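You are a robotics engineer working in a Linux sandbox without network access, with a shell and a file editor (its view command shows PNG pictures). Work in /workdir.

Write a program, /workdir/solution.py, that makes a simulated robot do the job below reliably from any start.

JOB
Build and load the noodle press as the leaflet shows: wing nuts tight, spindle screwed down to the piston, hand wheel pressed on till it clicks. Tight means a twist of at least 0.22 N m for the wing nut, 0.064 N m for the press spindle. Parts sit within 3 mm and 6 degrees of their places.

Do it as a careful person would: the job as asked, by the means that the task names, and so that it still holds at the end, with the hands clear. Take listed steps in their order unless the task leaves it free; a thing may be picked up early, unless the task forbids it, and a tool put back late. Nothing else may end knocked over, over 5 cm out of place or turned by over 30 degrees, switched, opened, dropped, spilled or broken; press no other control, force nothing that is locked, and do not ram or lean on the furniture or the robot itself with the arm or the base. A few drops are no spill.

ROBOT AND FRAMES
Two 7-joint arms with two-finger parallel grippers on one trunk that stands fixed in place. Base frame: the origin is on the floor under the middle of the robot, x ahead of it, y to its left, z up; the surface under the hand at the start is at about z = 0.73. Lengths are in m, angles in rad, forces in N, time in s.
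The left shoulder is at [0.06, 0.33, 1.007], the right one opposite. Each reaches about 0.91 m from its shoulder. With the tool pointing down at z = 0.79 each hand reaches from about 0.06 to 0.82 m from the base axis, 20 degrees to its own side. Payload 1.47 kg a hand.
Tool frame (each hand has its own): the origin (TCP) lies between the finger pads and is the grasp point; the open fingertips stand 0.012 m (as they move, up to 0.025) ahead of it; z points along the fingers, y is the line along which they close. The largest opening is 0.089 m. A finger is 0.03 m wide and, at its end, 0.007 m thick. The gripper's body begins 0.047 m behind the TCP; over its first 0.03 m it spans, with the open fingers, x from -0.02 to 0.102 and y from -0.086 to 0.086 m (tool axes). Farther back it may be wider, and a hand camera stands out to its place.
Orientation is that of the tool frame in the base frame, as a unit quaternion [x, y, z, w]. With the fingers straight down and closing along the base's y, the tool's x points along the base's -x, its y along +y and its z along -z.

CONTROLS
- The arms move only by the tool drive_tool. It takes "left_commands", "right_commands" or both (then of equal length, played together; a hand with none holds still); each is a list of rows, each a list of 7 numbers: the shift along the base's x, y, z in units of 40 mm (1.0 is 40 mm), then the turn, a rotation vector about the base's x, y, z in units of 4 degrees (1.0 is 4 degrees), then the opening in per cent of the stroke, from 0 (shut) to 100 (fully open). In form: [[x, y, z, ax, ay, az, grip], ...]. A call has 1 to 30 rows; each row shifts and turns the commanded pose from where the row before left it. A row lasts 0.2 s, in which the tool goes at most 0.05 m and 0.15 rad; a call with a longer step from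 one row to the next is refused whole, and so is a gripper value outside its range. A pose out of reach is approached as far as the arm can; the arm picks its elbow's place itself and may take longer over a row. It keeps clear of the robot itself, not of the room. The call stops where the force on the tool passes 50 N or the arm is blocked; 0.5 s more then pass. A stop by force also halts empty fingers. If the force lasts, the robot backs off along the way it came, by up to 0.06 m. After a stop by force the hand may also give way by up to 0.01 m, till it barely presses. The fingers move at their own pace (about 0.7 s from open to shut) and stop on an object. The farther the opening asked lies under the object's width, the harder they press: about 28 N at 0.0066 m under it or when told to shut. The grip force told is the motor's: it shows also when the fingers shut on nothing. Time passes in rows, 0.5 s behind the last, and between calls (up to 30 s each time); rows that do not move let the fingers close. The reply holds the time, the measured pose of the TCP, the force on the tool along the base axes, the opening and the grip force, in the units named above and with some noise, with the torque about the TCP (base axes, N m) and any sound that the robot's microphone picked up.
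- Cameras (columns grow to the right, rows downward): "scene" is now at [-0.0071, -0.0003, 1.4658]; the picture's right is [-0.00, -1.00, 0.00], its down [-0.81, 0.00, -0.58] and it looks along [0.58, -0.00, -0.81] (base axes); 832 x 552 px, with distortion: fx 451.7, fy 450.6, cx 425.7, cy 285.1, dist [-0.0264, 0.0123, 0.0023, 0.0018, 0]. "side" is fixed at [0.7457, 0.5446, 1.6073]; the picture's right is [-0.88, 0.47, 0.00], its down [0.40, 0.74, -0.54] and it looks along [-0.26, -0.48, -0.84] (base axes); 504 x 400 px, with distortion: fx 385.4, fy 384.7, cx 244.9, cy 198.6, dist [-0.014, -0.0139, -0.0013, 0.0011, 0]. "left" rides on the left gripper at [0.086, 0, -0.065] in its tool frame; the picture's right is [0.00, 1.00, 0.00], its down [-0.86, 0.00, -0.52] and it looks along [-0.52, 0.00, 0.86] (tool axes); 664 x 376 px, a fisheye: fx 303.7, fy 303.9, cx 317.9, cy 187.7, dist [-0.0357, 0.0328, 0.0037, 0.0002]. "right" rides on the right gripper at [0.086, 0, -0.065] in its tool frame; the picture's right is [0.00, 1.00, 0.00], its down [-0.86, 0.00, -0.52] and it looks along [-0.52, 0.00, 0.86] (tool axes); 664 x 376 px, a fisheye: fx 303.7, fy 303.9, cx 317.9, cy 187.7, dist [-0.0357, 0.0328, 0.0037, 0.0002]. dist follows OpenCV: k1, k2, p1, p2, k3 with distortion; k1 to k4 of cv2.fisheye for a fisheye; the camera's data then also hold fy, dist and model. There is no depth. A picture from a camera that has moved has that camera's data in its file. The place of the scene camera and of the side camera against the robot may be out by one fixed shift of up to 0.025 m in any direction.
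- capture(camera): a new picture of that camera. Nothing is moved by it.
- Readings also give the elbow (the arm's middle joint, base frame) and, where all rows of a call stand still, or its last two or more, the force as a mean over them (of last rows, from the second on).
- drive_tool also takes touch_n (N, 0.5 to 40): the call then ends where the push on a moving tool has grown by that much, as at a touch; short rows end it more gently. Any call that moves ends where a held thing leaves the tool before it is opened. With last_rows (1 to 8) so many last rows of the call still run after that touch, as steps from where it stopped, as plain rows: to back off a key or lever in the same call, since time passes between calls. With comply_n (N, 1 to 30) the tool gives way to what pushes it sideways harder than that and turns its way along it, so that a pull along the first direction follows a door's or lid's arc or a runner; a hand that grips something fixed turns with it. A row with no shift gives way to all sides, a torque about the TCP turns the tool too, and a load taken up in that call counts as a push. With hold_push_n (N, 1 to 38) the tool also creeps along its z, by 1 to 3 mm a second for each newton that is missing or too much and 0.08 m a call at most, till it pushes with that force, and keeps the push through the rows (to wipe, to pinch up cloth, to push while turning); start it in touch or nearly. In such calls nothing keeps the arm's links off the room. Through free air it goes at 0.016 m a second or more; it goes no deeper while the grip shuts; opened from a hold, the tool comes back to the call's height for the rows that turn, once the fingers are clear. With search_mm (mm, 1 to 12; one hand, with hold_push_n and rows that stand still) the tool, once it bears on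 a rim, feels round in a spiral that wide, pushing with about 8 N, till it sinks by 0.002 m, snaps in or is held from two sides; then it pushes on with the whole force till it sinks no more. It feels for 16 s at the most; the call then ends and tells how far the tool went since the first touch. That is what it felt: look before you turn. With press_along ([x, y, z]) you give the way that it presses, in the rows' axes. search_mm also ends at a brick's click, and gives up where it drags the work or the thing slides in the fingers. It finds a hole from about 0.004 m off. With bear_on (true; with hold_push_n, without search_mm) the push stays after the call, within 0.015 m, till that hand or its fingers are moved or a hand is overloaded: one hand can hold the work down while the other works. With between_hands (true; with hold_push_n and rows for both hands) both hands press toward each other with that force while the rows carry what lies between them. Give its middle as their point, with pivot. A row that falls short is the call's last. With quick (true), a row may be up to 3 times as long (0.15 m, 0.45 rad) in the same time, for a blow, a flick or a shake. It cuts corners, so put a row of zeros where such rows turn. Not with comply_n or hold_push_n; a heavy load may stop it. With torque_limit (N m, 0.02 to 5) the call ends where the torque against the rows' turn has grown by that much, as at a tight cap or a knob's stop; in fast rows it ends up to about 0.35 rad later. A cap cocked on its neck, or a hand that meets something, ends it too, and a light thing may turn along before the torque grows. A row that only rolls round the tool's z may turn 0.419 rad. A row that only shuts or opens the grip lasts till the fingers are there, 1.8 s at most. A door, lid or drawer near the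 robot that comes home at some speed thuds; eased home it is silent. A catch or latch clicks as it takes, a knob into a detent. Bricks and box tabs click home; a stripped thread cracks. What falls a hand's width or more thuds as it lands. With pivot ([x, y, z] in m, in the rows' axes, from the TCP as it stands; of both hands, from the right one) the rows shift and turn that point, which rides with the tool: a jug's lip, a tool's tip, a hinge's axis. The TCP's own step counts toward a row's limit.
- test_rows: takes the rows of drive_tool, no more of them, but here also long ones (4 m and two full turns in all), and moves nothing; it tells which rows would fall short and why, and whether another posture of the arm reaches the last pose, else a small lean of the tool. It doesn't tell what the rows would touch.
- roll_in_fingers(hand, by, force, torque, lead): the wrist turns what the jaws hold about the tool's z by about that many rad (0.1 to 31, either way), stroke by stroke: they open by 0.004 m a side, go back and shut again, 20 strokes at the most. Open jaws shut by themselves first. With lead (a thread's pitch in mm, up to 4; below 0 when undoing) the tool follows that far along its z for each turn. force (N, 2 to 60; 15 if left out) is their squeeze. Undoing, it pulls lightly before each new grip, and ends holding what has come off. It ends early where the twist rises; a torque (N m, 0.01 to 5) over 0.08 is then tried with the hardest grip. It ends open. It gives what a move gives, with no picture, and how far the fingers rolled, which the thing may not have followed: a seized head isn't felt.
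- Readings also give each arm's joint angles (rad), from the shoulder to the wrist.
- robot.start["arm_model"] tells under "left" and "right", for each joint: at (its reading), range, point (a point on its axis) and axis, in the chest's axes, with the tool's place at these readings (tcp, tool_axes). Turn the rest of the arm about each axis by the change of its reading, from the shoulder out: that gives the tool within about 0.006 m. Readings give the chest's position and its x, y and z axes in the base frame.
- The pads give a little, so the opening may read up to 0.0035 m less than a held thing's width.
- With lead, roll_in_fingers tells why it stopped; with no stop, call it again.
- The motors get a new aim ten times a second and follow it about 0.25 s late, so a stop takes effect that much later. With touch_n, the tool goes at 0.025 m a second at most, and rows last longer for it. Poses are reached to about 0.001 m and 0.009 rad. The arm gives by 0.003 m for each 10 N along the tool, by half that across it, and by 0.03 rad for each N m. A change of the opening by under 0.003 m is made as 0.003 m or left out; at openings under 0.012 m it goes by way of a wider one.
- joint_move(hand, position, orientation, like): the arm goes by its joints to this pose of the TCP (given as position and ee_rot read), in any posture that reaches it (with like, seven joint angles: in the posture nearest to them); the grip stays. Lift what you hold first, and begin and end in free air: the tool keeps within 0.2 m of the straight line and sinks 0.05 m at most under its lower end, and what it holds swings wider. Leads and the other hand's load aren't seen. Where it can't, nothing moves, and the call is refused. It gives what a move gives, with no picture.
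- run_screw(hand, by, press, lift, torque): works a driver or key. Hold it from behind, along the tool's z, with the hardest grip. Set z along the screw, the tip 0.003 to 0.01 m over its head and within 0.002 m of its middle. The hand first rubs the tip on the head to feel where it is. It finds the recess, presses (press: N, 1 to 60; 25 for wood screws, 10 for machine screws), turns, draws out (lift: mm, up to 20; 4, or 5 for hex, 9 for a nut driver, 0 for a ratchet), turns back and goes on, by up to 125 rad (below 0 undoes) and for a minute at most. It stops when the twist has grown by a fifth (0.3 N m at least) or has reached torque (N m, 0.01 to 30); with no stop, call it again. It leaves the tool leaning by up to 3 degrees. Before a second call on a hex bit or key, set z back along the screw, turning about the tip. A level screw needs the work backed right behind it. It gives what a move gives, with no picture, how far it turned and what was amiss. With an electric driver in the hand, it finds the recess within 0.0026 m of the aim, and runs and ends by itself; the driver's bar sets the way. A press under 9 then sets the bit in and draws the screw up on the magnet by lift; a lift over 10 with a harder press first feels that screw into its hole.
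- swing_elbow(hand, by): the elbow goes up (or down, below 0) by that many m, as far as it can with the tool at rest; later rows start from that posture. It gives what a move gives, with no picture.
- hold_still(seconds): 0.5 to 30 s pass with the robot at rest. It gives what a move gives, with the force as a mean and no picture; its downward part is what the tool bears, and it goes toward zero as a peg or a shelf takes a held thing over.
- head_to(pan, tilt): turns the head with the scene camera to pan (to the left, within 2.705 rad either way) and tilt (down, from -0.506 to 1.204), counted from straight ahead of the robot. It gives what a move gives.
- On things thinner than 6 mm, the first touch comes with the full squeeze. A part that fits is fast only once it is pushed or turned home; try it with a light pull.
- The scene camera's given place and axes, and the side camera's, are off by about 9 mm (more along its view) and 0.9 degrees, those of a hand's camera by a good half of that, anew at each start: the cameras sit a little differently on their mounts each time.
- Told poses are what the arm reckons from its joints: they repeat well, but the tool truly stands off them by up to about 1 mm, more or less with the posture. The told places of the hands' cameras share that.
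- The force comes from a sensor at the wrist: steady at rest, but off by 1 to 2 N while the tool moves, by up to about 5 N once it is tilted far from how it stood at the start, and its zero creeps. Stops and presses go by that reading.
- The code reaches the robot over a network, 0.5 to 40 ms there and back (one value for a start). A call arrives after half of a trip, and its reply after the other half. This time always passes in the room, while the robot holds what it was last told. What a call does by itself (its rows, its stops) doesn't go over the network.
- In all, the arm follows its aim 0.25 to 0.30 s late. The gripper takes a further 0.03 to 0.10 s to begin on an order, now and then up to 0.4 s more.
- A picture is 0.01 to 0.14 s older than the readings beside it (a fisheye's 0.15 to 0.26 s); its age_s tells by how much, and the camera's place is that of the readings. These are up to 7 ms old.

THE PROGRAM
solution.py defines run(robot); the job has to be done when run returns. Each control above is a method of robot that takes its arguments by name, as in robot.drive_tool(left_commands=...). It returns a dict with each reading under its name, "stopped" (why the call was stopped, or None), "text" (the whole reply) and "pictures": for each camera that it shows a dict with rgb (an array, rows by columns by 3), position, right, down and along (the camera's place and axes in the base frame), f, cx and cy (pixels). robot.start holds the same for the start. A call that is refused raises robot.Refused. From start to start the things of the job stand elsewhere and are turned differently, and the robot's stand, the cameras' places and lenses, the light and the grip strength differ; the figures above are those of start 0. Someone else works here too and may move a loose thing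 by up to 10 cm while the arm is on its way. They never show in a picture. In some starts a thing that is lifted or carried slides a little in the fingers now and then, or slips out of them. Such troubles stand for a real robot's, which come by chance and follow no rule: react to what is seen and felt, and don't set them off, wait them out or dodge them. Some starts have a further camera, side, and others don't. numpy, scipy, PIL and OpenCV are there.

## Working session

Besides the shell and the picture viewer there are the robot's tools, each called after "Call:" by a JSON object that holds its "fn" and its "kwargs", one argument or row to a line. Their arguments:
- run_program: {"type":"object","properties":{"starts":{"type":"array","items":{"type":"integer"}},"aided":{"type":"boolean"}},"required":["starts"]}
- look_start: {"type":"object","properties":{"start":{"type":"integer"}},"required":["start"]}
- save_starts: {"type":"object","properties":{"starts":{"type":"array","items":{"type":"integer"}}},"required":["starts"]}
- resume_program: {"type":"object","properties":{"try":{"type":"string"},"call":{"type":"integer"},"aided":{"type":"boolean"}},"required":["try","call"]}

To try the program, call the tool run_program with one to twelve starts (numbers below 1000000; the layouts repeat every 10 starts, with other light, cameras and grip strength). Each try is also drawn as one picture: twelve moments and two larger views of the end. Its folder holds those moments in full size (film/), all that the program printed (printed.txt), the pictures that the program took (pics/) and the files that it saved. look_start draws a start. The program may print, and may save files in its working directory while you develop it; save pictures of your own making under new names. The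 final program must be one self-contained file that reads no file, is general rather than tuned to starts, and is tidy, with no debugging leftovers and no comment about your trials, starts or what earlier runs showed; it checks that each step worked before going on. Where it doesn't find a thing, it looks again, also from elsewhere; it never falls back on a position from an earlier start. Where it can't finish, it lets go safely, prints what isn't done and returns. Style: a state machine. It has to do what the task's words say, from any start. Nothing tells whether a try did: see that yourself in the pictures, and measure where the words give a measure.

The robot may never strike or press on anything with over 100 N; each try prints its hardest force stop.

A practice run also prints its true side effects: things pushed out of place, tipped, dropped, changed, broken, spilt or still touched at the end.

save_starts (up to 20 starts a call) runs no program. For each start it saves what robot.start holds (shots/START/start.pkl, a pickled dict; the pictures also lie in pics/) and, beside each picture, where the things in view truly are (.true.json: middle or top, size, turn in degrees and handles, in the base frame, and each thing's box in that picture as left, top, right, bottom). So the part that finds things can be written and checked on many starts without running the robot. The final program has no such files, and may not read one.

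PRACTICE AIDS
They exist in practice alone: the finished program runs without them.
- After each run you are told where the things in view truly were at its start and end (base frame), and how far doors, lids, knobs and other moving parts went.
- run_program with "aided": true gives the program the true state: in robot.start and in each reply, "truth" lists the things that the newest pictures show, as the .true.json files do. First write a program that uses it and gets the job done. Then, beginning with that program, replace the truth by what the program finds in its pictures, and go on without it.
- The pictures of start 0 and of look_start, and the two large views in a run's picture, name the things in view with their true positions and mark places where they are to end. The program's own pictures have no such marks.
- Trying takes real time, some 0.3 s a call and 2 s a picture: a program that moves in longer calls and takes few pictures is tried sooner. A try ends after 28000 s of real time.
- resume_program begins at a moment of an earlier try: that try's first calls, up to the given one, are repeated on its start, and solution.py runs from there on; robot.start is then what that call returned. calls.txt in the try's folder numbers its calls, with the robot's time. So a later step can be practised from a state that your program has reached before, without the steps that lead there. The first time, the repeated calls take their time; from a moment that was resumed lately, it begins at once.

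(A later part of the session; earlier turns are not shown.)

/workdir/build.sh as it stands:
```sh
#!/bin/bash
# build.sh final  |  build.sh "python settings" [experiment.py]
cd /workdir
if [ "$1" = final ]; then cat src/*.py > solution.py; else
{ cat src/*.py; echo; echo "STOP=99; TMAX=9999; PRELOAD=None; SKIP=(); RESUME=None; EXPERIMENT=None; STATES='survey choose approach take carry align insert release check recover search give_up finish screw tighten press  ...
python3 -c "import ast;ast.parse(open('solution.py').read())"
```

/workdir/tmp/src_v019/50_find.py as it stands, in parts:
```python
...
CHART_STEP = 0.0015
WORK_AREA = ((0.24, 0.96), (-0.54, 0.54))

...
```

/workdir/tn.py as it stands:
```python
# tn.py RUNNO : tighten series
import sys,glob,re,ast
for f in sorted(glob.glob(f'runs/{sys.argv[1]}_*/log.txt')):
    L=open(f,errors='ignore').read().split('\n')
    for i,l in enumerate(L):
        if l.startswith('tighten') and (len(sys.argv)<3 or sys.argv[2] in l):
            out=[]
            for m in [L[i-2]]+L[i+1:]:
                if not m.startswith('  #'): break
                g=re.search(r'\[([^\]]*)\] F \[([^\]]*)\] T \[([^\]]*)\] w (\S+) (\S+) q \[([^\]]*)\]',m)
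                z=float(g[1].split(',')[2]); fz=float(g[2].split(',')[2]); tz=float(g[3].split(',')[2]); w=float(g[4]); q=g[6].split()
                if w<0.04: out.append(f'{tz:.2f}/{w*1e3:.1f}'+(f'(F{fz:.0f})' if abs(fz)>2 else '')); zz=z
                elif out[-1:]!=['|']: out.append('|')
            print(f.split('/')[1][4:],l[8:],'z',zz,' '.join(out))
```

Call:
{"fn": "resume_program", "kwargs": {
  "try": "019_start29",
  "call": 95,
  "aided": true
}}

```text
start 29: the program ran to its end; ended at 449 s after 104 calls; force stops 0; side effects: none; picture: runs/020_start29/film.png
truly, at the start (base frame, m): noodle press base middle [0.568, -0.02, 0.818], turned -90.0 degrees; noodle bowl middle [0.378, 0.286, 0.744], turned 107.0 degrees; bamboo sieve middle [0.779, 0.362, 0.749], turned -104.0 degrees; short pillar middle [0.479, 0.203, 0.755], turned -131.0 degrees; long pillar middle [0.509, 0.315, 0.765], turned 85.0 degrees; short pillar middle [0.609, 0.367, 0.755], turned -19.0 degrees; long pillar middle [0.584, 0.217, 0.765], turned 164.0 degrees; ring yoke middle [0.692, -0.029, 0.736], turned -93.0 degrees; press bridge middle [0.763, -0.023, 0.74], turned -88.0 degrees; brass die middle [0.469, -0.237, 0.742], turned -79.0 degrees; copper die middle [0.383, -0.208, 0.742], turned 80.0 degrees; black die middle [0.408, -0.326, 0.742], turned -164.0 degrees; red seal middle [0.732, -0.232, 0.756], turned -84.0 degrees; brass barrel middle [0.61, 0.283, 0.755], turned -163.0 degrees; rice dough middle [0.7, 0.122, 0.754], turned -136.0 degrees; wooden piston middle [0.4, 0.077, 0.742], turned 6.0 degrees
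truly, at the end (base frame, m): noodle press base middle [0.568, -0.02, 0.818], turned -90.0 degrees; noodle bowl middle [0.582, -0.019, 0.758], turned -117.0 degrees; bamboo sieve middle [0.779, 0.362, 0.749], turned -104.0 degrees; short pillar middle [0.479, 0.203, 0.755], turned -131.0 degrees; long pillar middle [0.509, 0.315, 0.765], turned 85.0 degrees; short pillar middle [0.609, 0.367, 0.755], turned -19.0 degrees; long pillar middle [0.584, 0.217, 0.765], turned 164.0 degrees; ring yoke middle [0.692, -0.029, 0.736], turned -93.0 degrees; press bridge middle [0.763, -0.023, 0.74], turned -88.0 degrees; brass die middle [0.469, -0.237, 0.742], turned -79.0 degrees; copper die middle [0.536, 0.068, 0.756], turned 15.0 degrees; black die middle [0.536, -0.109, 0.756], turned 135.0 degrees; red seal middle [0.732, -0.232, 0.756], turned -84.0 degrees; brass barrel middle [0.61, 0.283, 0.755], turned -163.0 degrees; rice dough middle [0.7, 0.122, 0.754], turned -136.0 degrees; wooden piston middle [0.4, 0.077, 0.742], turned 6.0 degrees
done 3 t 449.1 cpu 13 MB 166
```

```bash
cd /workdir && grep -av "^  #" runs/020_start29/log.txt | cut -c1-220 | head -70
```

```text
/workdir/runs/020_start29
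choose [1] copper die #95
  PLAN copper die S right cost 3.7 (2.1 0.9 0.7) w 0.041 lean 120/-0 tip [-10.  -0.  -2.] drop 0.006 | sw58 r-134 s0.300 | sw45 r59 s0.283 cpu 1.2
approach [1] copper die #95
    fit copper die 0.05 d [-3.51  3.1   2.89] rot [-3.67  4.83  0.44] at [0.3022, -0.2292, 0.7564]
  TROUBLE the part is no longer where it was
PRINT copper die: the part is no longer where it was
recover [1] copper die #98
search [1] copper die #100
    fit copper die 0.00 d [-1.02 -2.71 -5.46] rot [-2.99  3.51  0.08] at [0.3047, -0.235, 0.748]
    fit copper die 0.00 d [-9.44 -7.2  -8.35] rot [ 1.   -3.68 -0.02] at [0.2963, -0.2395, 0.7451]
  found [('copper die', '', [0.248, -0.257, 0.742], 179)] cpu 7.0
choose [1] copper die #114
  PLAN copper die S left cost 3.8 (2.1 0.9 0.8) w 0.041 lean 120/-0 tip [-10.  -0.  -2.] drop 0.006 | sw59 r-27 s0.394 | sw45 r88 s0.495 cpu 0.7
approach [1] copper die #114
    fit copper die 0.42 d [-1.07 -1.18 -1.64] rot [ 2.78 -2.8  -0.1 ] at [0.247, -0.2587, 0.7525]
take [1] copper die #119
    truth-belief [0.4 0.8 1.5]
    fit copper die 0.57 d [0.01 0.64 1.19] rot [-2.41  2.    0.14] at [0.247, -0.2581, 0.7537]
    truth-belief [ 0.4 -0.3  0.3]
    inhand copper die 0.0015 0.63 d [-0.02  0.37  0.23] rot [-0.    1.98 -0.  ]
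carry [1] copper die #125
    truth-belief [ 0.6  1.4 -0.2]
align [1] copper die #129
    inhand copper die 0.0015 0.80 d [ 0.   -0.19  0.05] rot [0.   0.32 0.  ]
    inhand copper die 0.008 0.80 d [ 0.   -0.19  0.05] rot [0.   0.32 0.  ]
insert [1] copper die #129
    height copper die 6.7 drop 6.0 off [0.14 0.4 ] calls 2 offset [339.02   5.82  74.88]
release [1] copper die #131
check [1] copper die #133
    truth-belief [ 13.9  14.6 -19.8]
    fit copper die 0.12 d [-4.08 -7.12  1.55] rot [-1.43 -0.83 -5.84] at [0.3343, -0.1985, 0.7602]
    truth-belief [ 13.9  14.6 -19.8]
    fit copper die 0.12 d [ 6.75  4.15 -2.69] rot [ 7.71 -7.15  1.3 ] at [0.3451, -0.1873, 0.756]
    truth-belief [ 13.9  14.6 -19.8]
    fit copper die 0.10 d [ 6.83  2.89 -2.92] rot [ 7.25 -6.99 -0.25] at [0.3452, -0.1885, 0.7558]
    truth-belief [ 13.9  14.6 -19.8]
    fit copper die 0.10 d [2.47 1.31 0.42] rot [-4.41  4.38 -0.16] at [0.3408, -0.1901, 0.7591]
  TROUBLE the part is not seen where it was left
PRINT copper die: the part is not seen where it was left
recover [1] copper die #140
search [1] copper die #142
    fit copper die 0.06 d [ 3.47  0.38 -6.18] rot [ 4.15 -2.16  5.27] at [0.3418, -0.191, 0.7525]
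    fit copper die 0.06 d [ 3.46  0.42 -6.53] rot [ 4.27 -2.26  5.42] at [0.3418, -0.191, 0.7522]
  found [('copper die', '', [0.344, -0.185, 0.742], 0)] cpu 1.0
choose [1] copper die #156
  PLAN copper die F left cost 1.3 (0.9 0.2 0.2) w 0.052 lean -7/-0 tip [ 0.  0. 13.] drop 0.0 | sw7 r-15 s0.478 | sw7 r-1 s0.433 cpu 0.5
approach [1] copper die #156
    fit copper die 0.56 d [-0.2  -0.54  0.  ] rot [0. 0. 0.] at [0.3437, -0.1851, 0.73]
take [1] copper die #160
    truth-belief [0.3 0.1 0. ]
    fit copper die 0.50 d [-0.36 -0.47  0.  ] rot [0. 0. 0.] at [0.3433, -0.1856, 0.73]
    truth-belief [0.1 1.4 0. ]
    inhand copper die 0.0015 0.51 d [0.2  0.26 0.09] rot [-0.    0.62  0.  ]
carry [1] copper die #166
    truth-belief [-0.9  1.2  0.2]
    truth-belief [ 0.1  1.2 -0.3]
align [1] copper die #171
    inhand copper die 0.0015 0.55 d [-0.33 -0.02  0.12] rot [ 0.  -0.9  0. ]
    inhand copper die 0.008 0.55 d [-0.33 -0.02  0.12] rot [-0.  -0.9  0. ]
    fit base 0.56 d [-0.03 -1.55  0.  ] rot [0.  0.  0.3] at [0.5683, -0.0209, 0.73]
insert [1] copper die #171
    height copper die 0.1 drop 0.0 off [-0.09  0.06] calls 2 offset [0.09 0.1  0.1 ]
release [1] copper die #173
check [1] copper die #175
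    truth-belief [-0.3  0.5  0. ]
    fit copper die 0.65 d [0.04 0.14 0.  ] rot [0. 0. 0.] at [0.5363, 0.0676, 0.744]
choose [1] copper die #176
choose [2] black die #176
  PLAN black die F right cost 1.3 (0.9 0.2 0.2) w 0.052 lean -7/-0 tip [ 0.  0. 13.] drop 0.0 | sw7 r95 s0.274 | sw7 r6 s0.415 cpu 0.5
```

View /workdir/runs/020_start29/film.png

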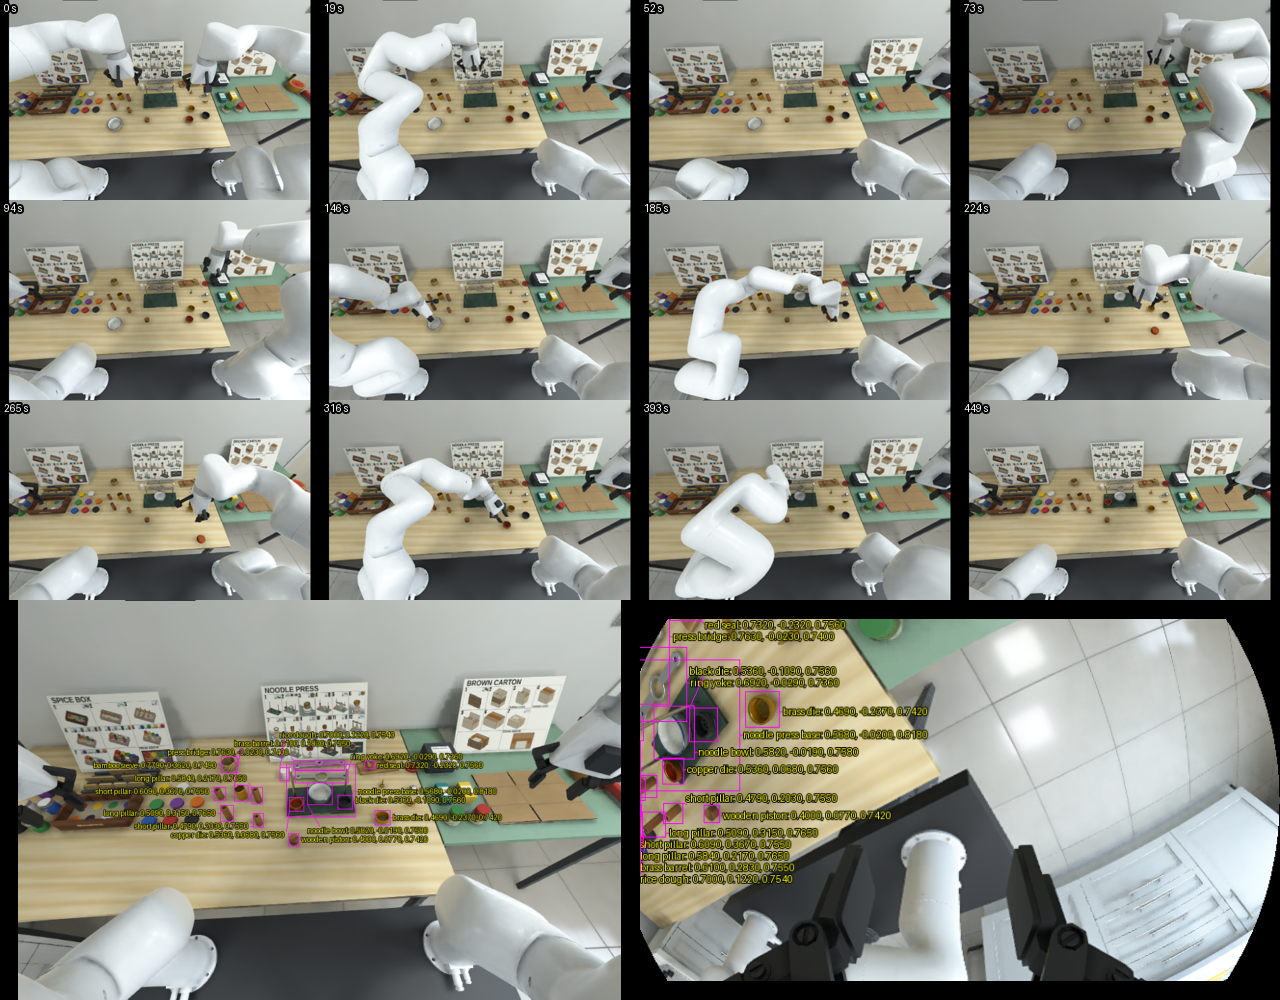

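```bash
cd /workdir && sed -i 's/WORK_AREA = ((0.24, 0.96)/WORK_AREA = ((0.19, 0.96)/' src/50_find.py && rm -rf tmp/src_v021 && cp -r src tmp/src_v021 && ./build.sh "TMAX=2800"
```

```text
(no output)
```

Call:
{"fn": "run_program", "kwargs": {
  "starts": [30,31,32,33,34,35,36,37,38,39],
  "aided": true
}}

```text
start 30: the program ran to its end; ended at 1378 s after 669 calls; force stops 0; side effects: none; picture: runs/021_start30/film.png
truly, at the start (base frame, m): noodle press base middle [0.456, 0.031, 0.818], turned 1.0 degrees; noodle bowl middle [0.58, 0.177, 0.744], turned -83.0 degrees; bamboo sieve middle [0.555, 0.314, 0.749], turned -61.0 degrees; short pillar middle [0.665, 0.088, 0.755], turned -99.0 degrees; long pillar middle [0.428, 0.248, 0.765], turned -55.0 degrees; short pillar middle [0.765, 0.251, 0.755], turned 142.0 degrees; long pillar middle [0.374, 0.172, 0.765], turned 70.0 degrees; ring yoke middle [0.69, -0.053, 0.736], turned -90.0 degrees; press bridge middle [0.768, -0.02, 0.74], turned -90.0 degrees; brass die middle [0.414, -0.338, 0.742], turned 101.0 degrees; copper die middle [0.55, -0.33, 0.742], turned 149.0 degrees; black die middle [0.597, -0.16, 0.742], turned 90.0 degrees; red seal middle [0.717, -0.232, 0.756], turned -87.0 degrees; brass barrel middle [0.637, 0.324, 0.755], turned 178.0 degrees; rice dough middle [0.904, 0.259, 0.754], turned -66.0 degrees; wooden piston middle [0.728, 0.381, 0.742], turned 96.0 degrees
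truly, at the end (base frame, m): noodle press base middle [0.456, 0.031, 0.818], turned 1.0 degrees; noodle bowl middle [0.457, 0.045, 0.758], turned -68.0 degrees; bamboo sieve middle [0.457, 0.045, 0.767], turned -90.0 degrees; short pillar middle [0.362, 0.043, 0.769], turned 172.0 degrees; long pillar middle [0.551, 0.045, 0.841], turned -69.0 degrees; short pillar middle [0.551, 0.045, 0.769], turned 101.0 degrees; long pillar middle [0.362, 0.043, 0.841], turned 56.0 degrees; ring yoke middle [0.457, 0.043, 0.8], turned 1.0 degrees; press bridge middle [0.456, 0.044, 0.886], turned 0.0 degrees; brass die middle [0.457, 0.043, 0.806], turned 147.0 degrees; copper die middle [0.369, -0.002, 0.756], turned -151.0 degrees; black die middle [0.545, 0.0, 0.756], turned 121.0 degrees; red seal middle [0.458, 0.043, 0.808], turned -134.0 degrees; brass barrel middle [0.457, 0.044, 0.835], turned 148.0 degrees; rice dough middle [0.458, 0.044, 0.822], turned -125.0 degrees; wooden piston middle [0.457, 0.044, 0.858], turned 73.0 degrees
done 19 t 1378.1 cpu 82 MB 259

start 31: the program ran to its end; ended at 1505 s after 709 calls; force stops 0; side effects: none; picture: runs/021_start31/film.png
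truly, at the start (base frame, m): noodle press base middle [0.568, -0.02, 0.818], turned -90.0 degrees; noodle bowl middle [0.55, 0.2, 0.744], turned -111.0 degrees; bamboo sieve middle [0.313, 0.135, 0.749], turned -74.0 degrees; short pillar middle [0.393, 0.23, 0.755], turned -13.0 degrees; long pillar middle [0.783, 0.345, 0.765], turned 30.0 degrees; short pillar middle [0.447, 0.07, 0.755], turned 80.0 degrees; long pillar middle [0.725, 0.325, 0.765], turned -58.0 degrees; ring yoke middle [0.691, -0.045, 0.736], turned 98.0 degrees; press bridge middle [0.768, -0.02, 0.74], turned -90.0 degrees; brass die middle [0.425, -0.048, 0.742], turned -71.0 degrees; copper die middle [0.585, -0.307, 0.742], turned -142.0 degrees; black die middle [0.415, -0.155, 0.742], turned -141.0 degrees; red seal middle [0.713, -0.258, 0.756], turned -75.0 degrees; brass barrel middle [0.694, 0.459, 0.755], turned -30.0 degrees; rice dough middle [0.696, 0.115, 0.754], turned 16.0 degrees; wooden piston middle [0.55, 0.334, 0.742], turned 165.0 degrees
truly, at the end (base frame, m): noodle press base middle [0.568, -0.02, 0.818], turned -90.0 degrees; noodle bowl middle [0.58, -0.02, 0.758], turned -23.0 degrees; bamboo sieve middle [0.581, -0.019, 0.767], turned -104.0 degrees; short pillar middle [0.581, -0.115, 0.769], turned -102.0 degrees; long pillar middle [0.581, -0.114, 0.841], turned -8.0 degrees; short pillar middle [0.581, 0.076, 0.769], turned 61.0 degrees; long pillar middle [0.581, 0.076, 0.841], turned -90.0 degrees; ring yoke middle [0.581, -0.02, 0.8], turned -90.0 degrees; press bridge middle [0.581, -0.019, 0.886], turned -90.0 degrees; brass die middle [0.58, -0.02, 0.806], turned -86.0 degrees; copper die middle [0.536, 0.068, 0.756], turned -171.0 degrees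; black die middle [0.536, -0.108, 0.756], turned -50.0 degrees; red seal middle [0.58, -0.019, 0.808], turned 45.0 degrees; brass barrel middle [0.58, -0.019, 0.835], turned -75.0 degrees; rice dough middle [0.579, -0.02, 0.822], turned 0.0 degrees; wooden piston middle [0.58, -0.02, 0.858], turned 139.0 degrees
done 19 t 1505.0 cpu 100 MB 262

start 32: the program ran to its end; ended at 1511 s after 719 calls; force stops 0; side effects: none; picture: runs/021_start32/film.png
truly, at the start (base frame, m): noodle press base middle [0.56, -0.063, 0.818], turned -88.0 degrees; noodle bowl middle [0.33, 0.102, 0.744], turned -74.0 degrees; bamboo sieve middle [0.44, 0.366, 0.749], turned -87.0 degrees; short pillar middle [0.584, 0.129, 0.755], turned -59.0 degrees; long pillar middle [0.578, 0.208, 0.765], turned -27.0 degrees; short pillar middle [0.866, 0.302, 0.755], turned 169.0 degrees; long pillar middle [0.489, 0.255, 0.765], turned -165.0 degrees; ring yoke middle [0.689, -0.014, 0.736], turned -88.0 degrees; press bridge middle [0.761, 0.036, 0.74], turned -93.0 degrees; brass die middle [0.413, -0.098, 0.742], turned -148.0 degrees; copper die middle [0.485, -0.362, 0.742], turned -24.0 degrees; black die middle [0.564, -0.278, 0.742], turned 16.0 degrees; red seal middle [0.721, -0.245, 0.756], turned -90.0 degrees; brass barrel middle [0.585, 0.325, 0.755], turned -7.0 degrees; rice dough middle [0.627, 0.385, 0.754], turned 40.0 degrees; wooden piston middle [0.737, 0.341, 0.742], turned -125.0 degrees
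truly, at the end (base frame, m): noodle press base middle [0.559, -0.063, 0.818], turned -88.0 degrees; noodle bowl middle [0.573, -0.065, 0.759], turned -178.0 degrees; bamboo sieve middle [0.572, -0.064, 0.767], turned -129.0 degrees; short pillar middle [0.569, 0.032, 0.769], turned 54.0 degrees; long pillar middle [0.569, 0.033, 0.841], turned -36.0 degrees; short pillar middle [0.575, -0.158, 0.769], turned 162.0 degrees; long pillar middle [0.575, -0.157, 0.841], turned -132.0 degrees; ring yoke middle [0.573, -0.063, 0.8], turned 92.0 degrees; press bridge middle [0.572, -0.063, 0.886], turned -88.0 degrees; brass die middle [0.572, -0.062, 0.806], turned -142.0 degrees; copper die middle [0.524, 0.023, 0.756], turned 22.0 degrees; black die middle [0.531, -0.152, 0.756], turned 47.0 degrees; red seal middle [0.573, -0.062, 0.808], turned -118.0 degrees; brass barrel middle [0.573, -0.063, 0.835], turned -65.0 degrees; rice dough middle [0.574, -0.062, 0.822], turned -10.0 degrees; wooden piston middle [0.572, -0.062, 0.858], turned -170.0 degrees
done 19 t 1510.6 cpu 89 MB 258

start 33: the program ran to its end; ended at 1470 s after 707 calls; force stops 0; side effects: none; picture: runs/021_start33/film.png
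truly, at the start (base frame, m): noodle press base middle [0.461, 0.093, 0.818], turned 10.0 degrees; noodle bowl middle [0.414, 0.28, 0.744], turned 59.0 degrees; bamboo sieve middle [0.536, 0.267, 0.749], turned -99.0 degrees; short pillar middle [0.744, 0.477, 0.755], turned 32.0 degrees; long pillar middle [0.83, 0.326, 0.765], turned 124.0 degrees; short pillar middle [0.599, 0.312, 0.755], turned 179.0 degrees; long pillar middle [0.78, 0.364, 0.765], turned -146.0 degrees; ring yoke middle [0.7, -0.008, 0.736], turned -90.0 degrees; press bridge middle [0.768, 0.03, 0.74], turned -90.0 degrees; brass die middle [0.59, -0.067, 0.742], turned 89.0 degrees; copper die middle [0.294, -0.195, 0.742], turned -22.0 degrees; black die middle [0.501, -0.066, 0.742], turned 150.0 degrees; red seal middle [0.718, -0.22, 0.756], turned -87.0 degrees; brass barrel middle [0.651, 0.238, 0.755], turned 66.0 degrees; rice dough middle [0.568, 0.441, 0.754], turned 123.0 degrees; wooden piston middle [0.656, 0.338, 0.742], turned 168.0 degrees
truly, at the end (base frame, m): noodle press base middle [0.461, 0.093, 0.818], turned 10.0 degrees; noodle bowl middle [0.46, 0.106, 0.758], turned 114.0 degrees; bamboo sieve middle [0.459, 0.107, 0.767], turned -119.0 degrees; short pillar middle [0.553, 0.123, 0.769], turned -34.0 degrees; long pillar middle [0.552, 0.123, 0.841], turned 103.0 degrees; short pillar middle [0.366, 0.089, 0.769], turned 89.0 degrees; long pillar middle [0.366, 0.089, 0.841], turned 89.0 degrees; ring yoke middle [0.46, 0.106, 0.8], turned 10.0 degrees; press bridge middle [0.459, 0.105, 0.886], turned 10.0 degrees; brass die middle [0.46, 0.106, 0.806], turned 84.0 degrees; copper die middle [0.381, 0.046, 0.756], turned 123.0 degrees; black die middle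 [0.553, 0.077, 0.756], turned -95.0 degrees; red seal middle [0.46, 0.105, 0.808], turned -113.0 degrees; brass barrel middle [0.46, 0.106, 0.835], turned 45.0 degrees; wooden piston middle [0.46, 0.106, 0.858], turned 27.0 degrees; wing nut middle [0.365, 0.089, 0.898], turned 150.0 degrees
done 19 t 1470.1 cpu 101 MB 258

start 34: the program ran to its end; ended at 1385 s after 665 calls; force stops 0; side effects: none; picture: runs/021_start34/film.png
truly, at the start (base frame, m): noodle press base middle [0.463, -0.094, 0.818], turned 178.0 degrees; noodle bowl middle [0.393, 0.25, 0.744], turned 4.0 degrees; bamboo sieve middle [0.59, 0.108, 0.749], turned 97.0 degrees; short pillar middle [0.516, 0.051, 0.755], turned -52.0 degrees; long pillar middle [0.574, 0.331, 0.765], turned -109.0 degrees; short pillar middle [0.723, 0.434, 0.755], turned 152.0 degrees; long pillar middle [0.601, 0.197, 0.765], turned 33.0 degrees; ring yoke middle [0.684, -0.071, 0.736], turned -89.0 degrees; press bridge middle [0.768, -0.02, 0.74], turned -90.0 degrees; brass die middle [0.525, -0.265, 0.742], turned 3.0 degrees; copper die middle [0.384, -0.306, 0.742], turned 78.0 degrees; black die middle [0.466, -0.387, 0.742], turned -120.0 degrees; red seal middle [0.721, -0.245, 0.756], turned -90.0 degrees; brass barrel middle [0.374, 0.104, 0.755], turned -31.0 degrees; rice dough middle [0.83, 0.276, 0.754], turned -128.0 degrees; wooden piston middle [0.626, 0.339, 0.742], turned -13.0 degrees
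truly, at the end (base frame, m): noodle press base middle [0.463, -0.094, 0.818], turned 178.0 degrees; noodle bowl middle [0.464, -0.107, 0.758], turned 63.0 degrees; bamboo sieve middle [0.462, -0.107, 0.767], turned 80.0 degrees; short pillar middle [0.557, -0.11, 0.769], turned -101.0 degrees; long pillar middle [0.368, -0.104, 0.841], turned -169.0 degrees; short pillar middle [0.368, -0.103, 0.769], turned 50.0 degrees; long pillar middle [0.558, -0.11, 0.841], turned -17.0 degrees; ring yoke middle [0.463, -0.106, 0.8], turned -2.0 degrees; press bridge middle [0.463, -0.107, 0.886], turned -2.0 degrees; brass die middle [0.463, -0.107, 0.806], turned 17.0 degrees; copper die middle [0.552, -0.065, 0.756], turned 93.0 degrees; black die middle [0.376, -0.058, 0.756], turned -92.0 degrees; red seal middle [0.463, -0.107, 0.808], turned -151.0 degrees; brass barrel middle [0.463, -0.107, 0.835], turned -63.0 degrees; rice dough middle [0.463, -0.108, 0.822], turned -138.0 degrees; wooden piston middle [0.463, -0.106, 0.858], turned -57.0 degrees
done 19 t 1384.5 cpu 82 MB 259

start 35: the program ran to its end; ended at 1431 s after 696 calls; force stops 0; side effects: none; picture: runs/021_start35/film.png
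truly, at the start (base frame, m): noodle press base middle [0.438, -0.114, 0.818], turned -6.0 degrees; noodle bowl middle [0.376, 0.27, 0.744], turned -34.0 degrees; bamboo sieve middle [0.516, 0.209, 0.749], turned -165.0 degrees; short pillar middle [0.557, -0.005, 0.755], turned -72.0 degrees; long pillar middle [0.647, 0.262, 0.765], turned 83.0 degrees; short pillar middle [0.573, 0.139, 0.755], turned 83.0 degrees; long pillar middle [0.619, 0.396, 0.765], turned 165.0 degrees; ring yoke middle [0.688, 0.019, 0.736], turned -90.0 degrees; press bridge middle [0.767, 0.022, 0.74], turned -91.0 degrees; brass die middle [0.531, -0.238, 0.742], turned -93.0 degrees; copper die middle [0.507, -0.314, 0.742], turned -90.0 degrees; black die middle [0.622, -0.178, 0.742], turned -10.0 degrees; red seal middle [0.806, -0.195, 0.756], turned -118.0 degrees; brass barrel middle [0.736, 0.462, 0.755], turned -92.0 degrees; rice dough middle [0.764, 0.221, 0.754], turned -92.0 degrees; wooden piston middle [0.569, 0.3, 0.742], turned -116.0 degrees
truly, at the end (base frame, m): noodle press base middle [0.438, -0.114, 0.818], turned -6.0 degrees; noodle bowl middle [0.44, -0.101, 0.758], turned -57.0 degrees; bamboo sieve middle [0.439, -0.101, 0.767], turned 158.0 degrees; short pillar middle [0.345, -0.091, 0.769], turned -147.0 degrees; long pillar middle [0.345, -0.092, 0.841], turned 29.0 degrees; short pillar middle [0.534, -0.111, 0.769], turned 34.0 degrees; long pillar middle [0.534, -0.11, 0.841], turned 99.0 degrees; ring yoke middle [0.44, -0.102, 0.8], turned 174.0 degrees; press bridge middle [0.44, -0.102, 0.886], turned 174.0 degrees; brass die middle [0.44, -0.101, 0.806], turned -84.0 degrees; copper die middle [0.348, -0.138, 0.756], turned -21.0 degrees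; black die middle [0.523, -0.155, 0.756], turned 14.0 degrees; red seal middle [0.439, -0.101, 0.808], turned -53.0 degrees; brass barrel middle [0.44, -0.101, 0.835], turned -173.0 degrees; rice dough middle [0.439, -0.101, 0.822], turned -148.0 degrees; wooden piston middle [0.44, -0.101, 0.858], turned -176.0 degrees
done 19 t 1431.2 cpu 87 MB 261

start 36: the program ran to its end; ended at 1611 s after 784 calls; force stops 0; side effects: none; picture: runs/021_start36/film.png
truly, at the start (base frame, m): noodle press base middle [0.574, -0.014, 0.818], turned -89.0 degrees; noodle bowl middle [0.543, 0.194, 0.744], turned -99.0 degrees; bamboo sieve middle [0.533, 0.363, 0.749], turned 121.0 degrees; short pillar middle [0.415, 0.07, 0.755], turned -9.0 degrees; long pillar middle [0.805, 0.262, 0.765], turned -155.0 degrees; short pillar middle [0.659, 0.214, 0.755], turned 32.0 degrees; long pillar middle [0.361, 0.121, 0.765], turned 123.0 degrees; ring yoke middle [0.689, -0.029, 0.736], turned -90.0 degrees; press bridge middle [0.768, -0.02, 0.74], turned -90.0 degrees; brass die middle [0.437, -0.353, 0.742], turned 84.0 degrees; copper die middle [0.36, -0.264, 0.742], turned 33.0 degrees; black die middle [0.377, -0.159, 0.742], turned 123.0 degrees; red seal middle [0.732, -0.243, 0.756], turned -101.0 degrees; brass barrel middle [0.634, 0.31, 0.755], turned -114.0 degrees; rice dough middle [0.652, 0.152, 0.754], turned -96.0 degrees; wooden piston middle [0.746, 0.172, 0.742], turned -6.0 degrees
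truly, at the end (base frame, m): noodle press base middle [0.574, -0.014, 0.818], turned -89.0 degrees; noodle bowl middle [0.587, -0.014, 0.758], turned -9.0 degrees; bamboo sieve middle [0.587, -0.014, 0.767], turned 91.0 degrees; short pillar middle [0.589, -0.108, 0.769], turned -94.0 degrees; long pillar middle [0.589, -0.108, 0.841], turned 133.0 degrees; short pillar middle [0.585, 0.081, 0.769], turned 81.0 degrees; long pillar middle [0.584, 0.081, 0.841], turned 123.0 degrees; ring yoke middle [0.587, -0.015, 0.8], turned 91.0 degrees; press bridge middle [0.587, -0.014, 0.886], turned -89.0 degrees; brass die middle [0.587, -0.015, 0.806], turned 146.0 degrees; copper die middle [0.54, 0.073, 0.756], turned 80.0 degrees; black die middle [0.543, -0.103, 0.756], turned -146.0 degrees; red seal middle [0.588, -0.015, 0.808], turned -131.0 degrees; brass barrel middle [0.587, -0.014, 0.835], turned -143.0 degrees; rice dough middle [0.587, -0.016, 0.822], turned -104.0 degrees; wooden piston middle [0.586, -0.015, 0.858], turned -71.0 degrees
done 19 t 1611.0 cpu 107 MB 258

start 37: the program ran to its end; ended at 1522 s after 718 calls; force stops 0; side effects: none; picture: runs/021_start37/film.png
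truly, at the start (base frame, m): noodle press base middle [0.551, 0.048, 0.818], turned -85.0 degrees; noodle bowl middle [0.445, 0.281, 0.744], turned -176.0 degrees; bamboo sieve middle [0.581, 0.412, 0.749], turned 83.0 degrees; short pillar middle [0.677, 0.478, 0.755], turned -28.0 degrees; long pillar middle [0.413, 0.054, 0.765], turned 80.0 degrees; short pillar middle [0.802, 0.317, 0.755], turned -62.0 degrees; long pillar middle [0.511, 0.411, 0.765], turned -160.0 degrees; ring yoke middle [0.688, 0.058, 0.736], turned -91.0 degrees; press bridge middle [0.763, 0.032, 0.74], turned -91.0 degrees; brass die middle [0.518, -0.262, 0.742], turned 90.0 degrees; copper die middle [0.774, -0.369, 0.742], turned -96.0 degrees; black die middle [0.388, -0.11, 0.742], turned -53.0 degrees; red seal middle [0.726, -0.191, 0.756], turned -93.0 degrees; brass barrel middle [0.679, 0.268, 0.755], turned 56.0 degrees; rice dough middle [0.747, 0.267, 0.754], turned 78.0 degrees; wooden piston middle [0.739, 0.43, 0.742], turned 169.0 degrees
truly, at the end (base frame, m): noodle press base middle [0.551, 0.048, 0.818], turned -85.0 degrees; noodle bowl middle [0.564, 0.048, 0.758], turned 65.0 degrees; bamboo sieve middle [0.564, 0.049, 0.767], turned 43.0 degrees; short pillar middle [0.572, -0.045, 0.769], turned -96.0 degrees; long pillar middle [0.556, 0.144, 0.841], turned 100.0 degrees; short pillar middle [0.556, 0.144, 0.769], turned -50.0 degrees; long pillar middle [0.572, -0.045, 0.841], turned 137.0 degrees; ring yoke middle [0.564, 0.049, 0.8], turned 95.0 degrees; press bridge middle [0.564, 0.049, 0.886], turned -85.0 degrees; brass die middle [0.564, 0.05, 0.806], turned 111.0 degrees; copper die middle [0.512, 0.133, 0.756], turned 29.0 degrees; black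 die middle [0.527, -0.043, 0.756], turned -137.0 degrees; red seal middle [0.565, 0.05, 0.808], turned -72.0 degrees; brass barrel middle [0.564, 0.05, 0.835], turned 30.0 degrees; rice dough middle [0.564, 0.049, 0.822], turned 30.0 degrees; wooden piston middle [0.563, 0.051, 0.858], turned 119.0 degrees
done 19 t 1521.8 cpu 88 MB 260

start 38: the program ran to its end; ended at 1249 s after 598 calls; force stops 0; side effects: none; picture: runs/021_start38/film.png
truly, at the start (base frame, m): noodle press base middle [0.519, -0.115, 0.818], turned -90.0 degrees; noodle bowl middle [0.754, 0.315, 0.744], turned -147.0 degrees; bamboo sieve middle [0.607, 0.205, 0.749], turned -129.0 degrees; short pillar middle [0.396, 0.113, 0.755], turned 63.0 degrees; long pillar middle [0.422, -0.017, 0.765], turned -105.0 degrees; short pillar middle [0.73, 0.217, 0.755], turned 41.0 degrees; long pillar middle [0.461, 0.145, 0.765], turned -150.0 degrees; ring yoke middle [0.668, -0.066, 0.736], turned -96.0 degrees; press bridge middle [0.768, -0.12, 0.74], turned -90.0 degrees; brass die middle [0.381, -0.416, 0.742], turned -147.0 degrees; copper die middle [0.624, -0.37, 0.742], turned -111.0 degrees; black die middle [0.38, -0.284, 0.742], turned -61.0 degrees; red seal middle [0.721, -0.345, 0.756], turned -90.0 degrees; brass barrel middle [0.697, 0.141, 0.755], turned -159.0 degrees; rice dough middle [0.575, 0.117, 0.754], turned -26.0 degrees; wooden piston middle [0.333, 0.166, 0.742], turned 52.0 degrees
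truly, at the end (base frame, m): noodle press base middle [0.519, -0.115, 0.818], turned -90.0 degrees; noodle bowl middle [0.531, -0.114, 0.758], turned 138.0 degrees; bamboo sieve middle [0.531, -0.115, 0.767], turned -152.0 degrees; short pillar middle [0.531, -0.02, 0.769], turned -110.0 degrees; long pillar middle [0.531, -0.02, 0.841], turned -109.0 degrees; short pillar middle [0.532, -0.211, 0.769], turned 68.0 degrees; long pillar middle [0.532, -0.21, 0.841], turned -177.0 degrees; ring yoke middle [0.532, -0.116, 0.8], turned -90.0 degrees; press bridge middle [0.532, -0.115, 0.886], turned -89.0 degrees; brass die middle [0.533, -0.116, 0.806], turned -113.0 degrees; copper die middle [0.486, -0.027, 0.756], turned -140.0 degrees; black die middle [0.487, -0.204, 0.756], turned 44.0 degrees; red seal middle [0.533, -0.117, 0.808], turned 46.0 degrees; brass barrel middle [0.533, -0.116, 0.835], turned 169.0 degrees; rice dough middle [0.534, -0.116, 0.822], turned -49.0 degrees; wooden piston middle [0.533, -0.116, 0.858], turned 18.0 degrees
done 16 t 1249.1 cpu 106 MB 258

start 39: the program ran to its end; ended at 1389 s after 663 calls; force stops 0; side effects: none; picture: runs/021_start39/film.png
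truly, at the start (base frame, m): noodle press base middle [0.568, -0.02, 0.818], turned -90.0 degrees; noodle bowl middle [0.378, 0.286, 0.744], turned 107.0 degrees; bamboo sieve middle [0.779, 0.362, 0.749], turned -104.0 degrees; short pillar middle [0.479, 0.203, 0.755], turned -131.0 degrees; long pillar middle [0.509, 0.315, 0.765], turned 85.0 degrees; short pillar middle [0.609, 0.367, 0.755], turned -19.0 degrees; long pillar middle [0.584, 0.217, 0.765], turned 164.0 degrees; ring yoke middle [0.692, -0.029, 0.736], turned -93.0 degrees; press bridge middle [0.763, -0.023, 0.74], turned -88.0 degrees; brass die middle [0.469, -0.237, 0.742], turned -79.0 degrees; copper die middle [0.383, -0.208, 0.742], turned 80.0 degrees; black die middle [0.408, -0.326, 0.742], turned -164.0 degrees; red seal middle [0.732, -0.232, 0.756], turned -84.0 degrees; brass barrel middle [0.61, 0.283, 0.755], turned -163.0 degrees; rice dough middle [0.7, 0.122, 0.754], turned -136.0 degrees; wooden piston middle [0.4, 0.077, 0.742], turned 6.0 degrees
truly, at the end (base frame, m): noodle press base middle [0.568, -0.02, 0.818], turned -90.0 degrees; noodle bowl middle [0.58, -0.019, 0.758], turned -118.0 degrees; bamboo sieve middle [0.582, -0.019, 0.767], turned -165.0 degrees; short pillar middle [0.581, 0.076, 0.769], turned 172.0 degrees; long pillar middle [0.581, -0.115, 0.841], turned -8.0 degrees; short pillar middle [0.581, -0.115, 0.769], turned 10.0 degrees; long pillar middle [0.581, 0.075, 0.841], turned 150.0 degrees; ring yoke middle [0.58, -0.02, 0.8], turned 90.0 degrees; press bridge middle [0.582, -0.02, 0.886], turned -90.0 degrees; brass die middle [0.581, -0.019, 0.806], turned -65.0 degrees; copper die middle [0.536, 0.068, 0.756], turned 125.0 degrees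; black die middle [0.536, -0.108, 0.756], turned 135.0 degrees; red seal middle [0.581, -0.019, 0.808], turned -134.0 degrees; brass barrel middle [0.582, -0.02, 0.835], turned 137.0 degrees; rice dough middle [0.581, -0.018, 0.822], turned -155.0 degrees; wooden piston middle [0.581, -0.019, 0.858], turned 2.0 degrees
done 19 t 1388.6 cpu 84 MB 260
```

```bash
cd /workdir; for k in 30 31 32 33 34 35 36 37 38 39; do echo "== $k"; grep -a "^PRINT" runs/021_start$k/log.txt | cut -c1-170 | uniq -c; done; python3 tn.py 021 | cut -c1-60,200-; cat runs/021_start30/printed.txt
```

```text
== 30
== 31
      1 PRINT wing nut: the fingers did not shut on the part
== 32
      1 PRINT copper die: the part is no longer where it was
      1 PRINT spindle: the part is no longer where it was
== 33
      1 PRINT piston: the part is not seen where it was left
== 34
      1 PRINT copper die: the part is no longer where it was
== 35
== 36
      1 PRINT spindle: the hand met something on its way to the part
      1 PRINT spindle: stopped in row 5 (right hand): the held thing left the tool; the commanded pose is now the measured one
      1 PRINT spindle: the arm fell short
      1 PRINT spindle: the part is not seen where it was left
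== 37
      1 PRINT bowl: the hand met something on its way to the part
== 38
      1 PRINT wing nut: stopped in row 4 (right hand): the held thing left the tool; the commanded pose is now the measured one
      1 PRINT wing nut: the part is not seen where it was left
      1 PRINT wing nut: stopped in row 3 (left hand): the arm was blocked (forearm on something outside); the commanded pose is now the measured one
      9 PRINT wing nut: the arm fell short
      1 PRINT Not done: wing nut, spindle, wheel
== 39
start30 [15] wing nut #451 z 0.9166 -0.11/16.8 | -0.05/16.8 7.2 0.50/17.2 0.42/17.2 0.25/17.2
start30 [16] wing nut #553 z 0.9173 -0.11/16.8 | -0.02/16.8 6.8 0.28/16.8 0.33/16.8
start30 [17] spindle #629 z 0.946 -0.10/27.6 | 0.01/27.6 | 0
start31 [15] wing nut #488 z 0.917 -0.11/16.6 | -0.01/16.6 |
start31 [16] wing nut #572 z 0.9169 -0.07/16.6 | 0.03/16.6 |3 0.61/17.3 0.40/17.3 0.50/17.3
start31 [17] spindle #663 z 0.9463 -0.11/27.2 | 0.02/27.2 | 
start32 [15] wing nut #480 z 0.9171 -0.20/17.5 | 0.00/17.5 |/16.8 0.51/17.2 0.41/17.2 0.45/16.8
start32 [16] wing nut #589 z 0.9162 -0.13/16.8 | 0.00/16.8 |.2 0.41/17.2
start32 [17] spindle #677 z 0.946 -0.10/27.2 | 0.00/27.2 | 0
start33 [15] wing nut #505 z 0.9171 -0.13/16.8 | -0.01/16.8 7.2 0.34/17.2 0.29/16.8 0.57/17.2 0.51/17.2 0.37/17.2
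start33 [16] wing nut #593 z 0.9171 -0.08/16.8 | 0.00/16.8 |
start33 [17] spindle #666 z 0.9472 -0.09/27.7 | -0.01/27.7 |
start34 [15] wing nut #461 z 0.9169 -0.14/16.7 | 0.01/16.7 |.3 0.55/17.3 0.50/17.3 0.31/16.7
start34 [16] wing nut #552 z 0.9171 -0.15/16.7 | 0.00/16.7 |
start34 [17] spindle #622 z 0.9458 -0.12/27.5 | -0.02/27.5 |
start35 [15] wing nut #499 z 0.9166 -0.17/16.7 | -0.05/16.7 
start35 [16] wing nut #581 z 0.9164 -0.17/16.7 | -0.02/16.7 
start35 [17] spindle #654 z 0.9453 -0.13/27.7 | -0.06/27.7 |
start36 [15] wing nut #470 z 0.917 -0.18/16.7 | -0.05/16.7 0
start36 [16] wing nut #563 z 0.9171 -0.12/16.7 | -0.05/16.7 
start36 [17] spindle #741 z 0.9465 -0.08/27.7 | -0.05/27.7 |
start37 [15] wing nut #483 z 0.9169 -0.04/16.6 | -0.04/16.6 7.3
start37 [16] wing nut #586 z 0.9163 -0.13/16.6 | 0.02/16.6 |
start37 [17] spindle #675 z 0.9464 -0.12/27.2 | -0.04/27.2 |
start38 [15] wing nut #440 z 0.9169 -0.12/16.8 | -0.05/16.8 
start39 [15] wing nut #461 z 0.9163 -0.17/17.5 | -0.02/17.5 
start39 [16] wing nut #541 z 0.9176 -0.13/17.9(F2) | 0.00/170.61/17.2 0.61/17.2 0.45/17.2
start39 [17] spindle #616 z 0.9468 -0.11/27.6 | 0.00/27.6 | 
done 19 t 1378.1 cpu 82 MB 259
```

```bash
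cd /workdir && grep -av "^  #" runs/021_start38/log.txt | sed -n '/^choose \[16\]/,$p' | cut -c1-240 | head -90
```

```text
choose [16] wing nut #462
  PLAN wing nut S right cost 2.1 (1.7 0.1 0.3) w 0.018 lean -15/-0 tip [7. 0. 5.] drop 0.0 | sw15 r-6 s0.613 | sw15 r-98 s0.226 cpu 0.1
approach [16] wing nut #462
    fit wing nut 0.65 d [ 0.24 -0.26  0.  ] rot [ 0.    0.   -0.34] at [0.7989, -0.454, 0.73]
take [16] wing nut #464
    fit wing nut 0.62 d [-0.04 -0.5   0.  ] rot [0.   0.   0.47] at [0.7988, -0.4545, 0.73]
    inhand wing nut 0.0015 0.59 d [-0.61  0.05 -0.25] rot [ 0.   -3.19 -0.  ]
carry [16] wing nut #471
align [16] wing nut #474
    inhand wing nut 0.0015 0.36 d [-0.26 -0.79 -0.14] rot [-0.   -1.39  0.  ]
    inhand wing nut 0.008 0.36 d [-0.27 -0.79 -0.12] rot [-0.   -1.42  0.  ]
insert [16] wing nut #474
    height wing nut 0.3 drop 0.0 off [0.45 0.21] calls 2 offset [ 202.57 -157.7     0.24]
release [16] wing nut #476
check [16] wing nut #478
    fit wing nut 0.65 d [-0.38 -0.08  0.  ] rot [ 0.    0.   -5.66] at [0.33, -0.1999, 0.73]
    fit wing nut 0.43 d [-0.49 -0.05  0.  ] rot [ 0.    0.   -3.29] at [0.3299, -0.1999, 0.73]
    fit wing nut 0.40 d [-0.45 -0.06  0.  ] rot [ 0.    0.   -7.25] at [0.33, -0.1999, 0.73]
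    fit wing nut 0.40 d [-0.43 -0.08  0.  ] rot [  0.     0.   -17.16] at [0.33, -0.1999, 0.73]
    fit wing nut 0.27 d [-0.5  -0.06  0.  ] rot [0.   0.   8.43] at [0.3299, -0.1999, 0.73]
choose [16] wing nut #479
  PLAN wing nut F right cost 1.4 (1.2 0.3 0.0) w 0.018 lean -0/-0 tip [0. 0. 2.] drop 0.0 | sw0 r89 s0.224 | sw0 r1 s0.443 cpu 0.0
approach [16] wing nut #479
    fit wing nut 0.67 d [0.48 0.03 0.  ] rot [ 0.    0.   -0.17] at [0.3305, -0.1999, 0.73]
take [16] wing nut #482
    fit wing nut 0.56 d [-0.25  0.74  0.  ] rot [ 0.    0.   -0.01] at [0.3303, -0.1991, 0.73]
    inhand wing nut 0.0015 0.57 d [ 0.01  0.42 -0.33] rot [-0.   0.1 -0. ]
carry [16] wing nut #488
  TROUBLE stopped in row 4 (right hand): the held thing left the tool; the commanded pose is now the measured one
PRINT wing nut: stopped in row 4 (right hand): the held thing left the tool; the commanded pose is now the measured one
recover [16] wing nut #490
search [16] wing nut #493
    fit wing nut 0.02 d [-6.64 -0.37  0.  ] rot [0.   0.   5.56] at [0.324, -0.1998, 0.73]
    fit wing nut 0.02 d [ -7.36 -10.35  -2.86] rot [-3.87  0.93  2.37] at [0.3233, -0.2098, 0.7271]
  found [('wing nut', '', [0.303, -0.204, 0.737], 128)] cpu 4.9
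choose [16] wing nut #506
  PLAN wing nut S left cost 3.0 (1.5 0.3 1.2) w 0.041 lean -180/52 tip [ 0.  0. 19.] drop 0.003 | sw1 r-106 s0.511 | sw67 r-20 s0.375 cpu 0.8
approach [16] wing nut #506
    fit wing nut 0.59 d [ 0.53 -0.4  -1.56] rot [-3.92  4.14 -4.11] at [0.3122, -0.2032, 0.7419]
take [16] wing nut #511
    fit wing nut 0.54 d [ 0.13 -0.24 -0.12] rot [ 1.11 -0.69 -0.24] at [0.3123, -0.2035, 0.7418]
    inhand wing nut 0.0015 0.45 d [ 0.07  0.43 -0.25] rot [-0.   -0.71  0.  ]
carry [16] wing nut #518
align [16] wing nut #522
    inhand wing nut 0.0015 0.48 d [-2.52 -0.15  1.77] rot [-0.    3.19  0.  ]
    inhand wing nut 0.008 0.48 d [-2.52 -0.15  1.77] rot [-0.   3.2  0. ]
insert [16] wing nut #522
    height wing nut 3.6 drop 3.0 off [-0.12 -0.02] calls 2 offset [ 203.07 -152.02   60.17]
release [16] wing nut #524
check [16] wing nut #526
    fit wing nut 0.16 d [ 0.82 -0.05 -5.21] rot [3.6  2.12 2.41] at [0.3283, -0.1911, 0.7362]
    fit wing nut 0.20 d [ 3.61  0.3  -5.78] rot [ 5.91  0.27 -7.11] at [0.3311, -0.1907, 0.7356]
    fit wing nut 0.19 d [ 1.19  0.25 -4.95] rot [ 1.38 10.27 -4.32] at [0.3287, -0.1908, 0.7364]
    fit wing nut 0.20 d [ 1.44 -0.07 -5.91] rot [-1.15 18.19 -8.99] at [0.3289, -0.1911, 0.7355]
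    fit wing nut 0.18 d [ 1.33  0.25 -5.04] rot [-1.56 19.36 -9.46] at [0.3288, -0.1908, 0.7363]
    fit wing nut 0.15 d [ 0.43  1.31 -2.44] rot [4.19 4.46 0.9 ] at [0.3279, -0.1897, 0.7389]
    fit wing nut 0.17 d [ 1.39 -0.56 -6.78] rot [3.   2.72 1.  ] at [0.3289, -0.1916, 0.7346]
    fit wing nut 0.14 d [ 0.7   1.36 -2.64] rot [ 3.42  5.05 -1.31] at [0.3282, -0.1897, 0.7387]
    fit wing nut 0.16 d [ 0.68  1.26 -2.88] rot [ 1.04 13.84 -5.51] at [0.3281, -0.1898, 0.7385]
    fit wing nut 0.11 d [-2.59  0.97 -1.29] rot [2.07 9.96 1.58] at [0.3249, -0.1901, 0.7401]
    fit wing nut 0.11 d [ 0.51  1.32 -2.67] rot [ 4.54  6.72 -0.27] at [0.328, -0.1897, 0.7387]
    fit wing nut 0.15 d [ 0.37  1.28 -2.96] rot [ 4.18 11.78 -1.8 ] at [0.3278, -0.1898, 0.7384]
    fit wing nut 0.11 d [ 0.74  1.36 -2.52] rot [ 3.48  3.45 -0.22] at [0.3282, -0.1897, 0.7389]
    fit wing nut 0.12 d [ 0.63  1.38 -2.51] rot [ 1.31 12.47 -4.39] at [0.3281, -0.1897, 0.7389]
    fit wing nut 0.11 d [-2.62 -0.6  -4.2 ] rot [1.85 4.23 1.12] at [0.3249, -0.1916, 0.7372]
    fit wing nut 0.12 d [ 0.05  1.04 -2.67] rot [3.02 7.49 0.53] at [0.3275, -0.19, 0.7387]
    fit wing nut 0.12 d [ 0.51  0.7  -3.62] rot [ 4.71  9.37 -0.66] at [0.328, -0.1903, 0.7378]
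    fit wing nut 0.10 d [ 0.65  1.48 -2.29] rot [4.44 1.37 1.64] at [0.3281, -0.1895, 0.7391]
    fit wing nut 0.11 d [-0.03  1.57 -1.87] rot [ 3.66  9.6  -0.64] at [0.3274, -0.1895, 0.7395]
    fit wing nut 0.10 d [-2.31 -0.51 -4.16] rot [ 2.18 11.46 -0.59] at [0.3252, -0.1915, 0.7372]
  TROUBLE the part is not seen where it was left
PRINT wing nut: the part is not seen where it was left
recover [16] wing nut #542
search [16] wing nut #544
    fit wing nut 0.04 d [ 2.08 -2.91  0.05] rot [12.85 -5.79  7.75] at [0.3296, -0.1939, 0.7414]
    fit wing nut 0.03 d [ 4.38  1.51 -1.12] rot [14.59  8.63  8.84] at [0.3319, -0.1895, 0.7403]
  found [('wing nut', '', [0.336, -0.214, 0.737], 124)] cpu 6.4
choose [16] wing nut #557
  PLAN wing nut S left cost 3.3 (2.0 0.2 1.1) w 0.041 lean -180/52 tip [-0. -4. 23.] drop 0.0 | sw5 r5 s0.531 | sw67 r-20 s0.374 cpu 0.6
approach [16] wing nut #557
    fit wing nut 0.50 d [ 0.01 -1.05 -0.08] rot [-3.55 -1.2   1.69] at [0.3312, -0.2074, 0.7427]
take [16] wing nut #561
    fit wing nut 0.47 d [0.02 0.1  0.44] rot [2.46 3.12 0.61] at [0.3312, -0.2073, 0.7431]
    inhand wing nut 0.0015 0.46 d [-0.04  0.16  0.61] rot [-0.   -0.79 -0.  ]
carry [16] wing nut #567
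align [16] wing nut #570
    inhand wing nut 0.0015 0.45 d [-1.98 -0.01  0.75] rot [-0.    0.19 -0.  ]
    inhand wing nut 0.008 0.45 d [-2.13 -0.02  0.91] rot [-0.    0.52  0.  ]
insert [16] wing nut #570
  TROUBLE stopped in row 3 (left hand): the arm was blocked (forearm on something outside); the commanded pose is now the measured one
```

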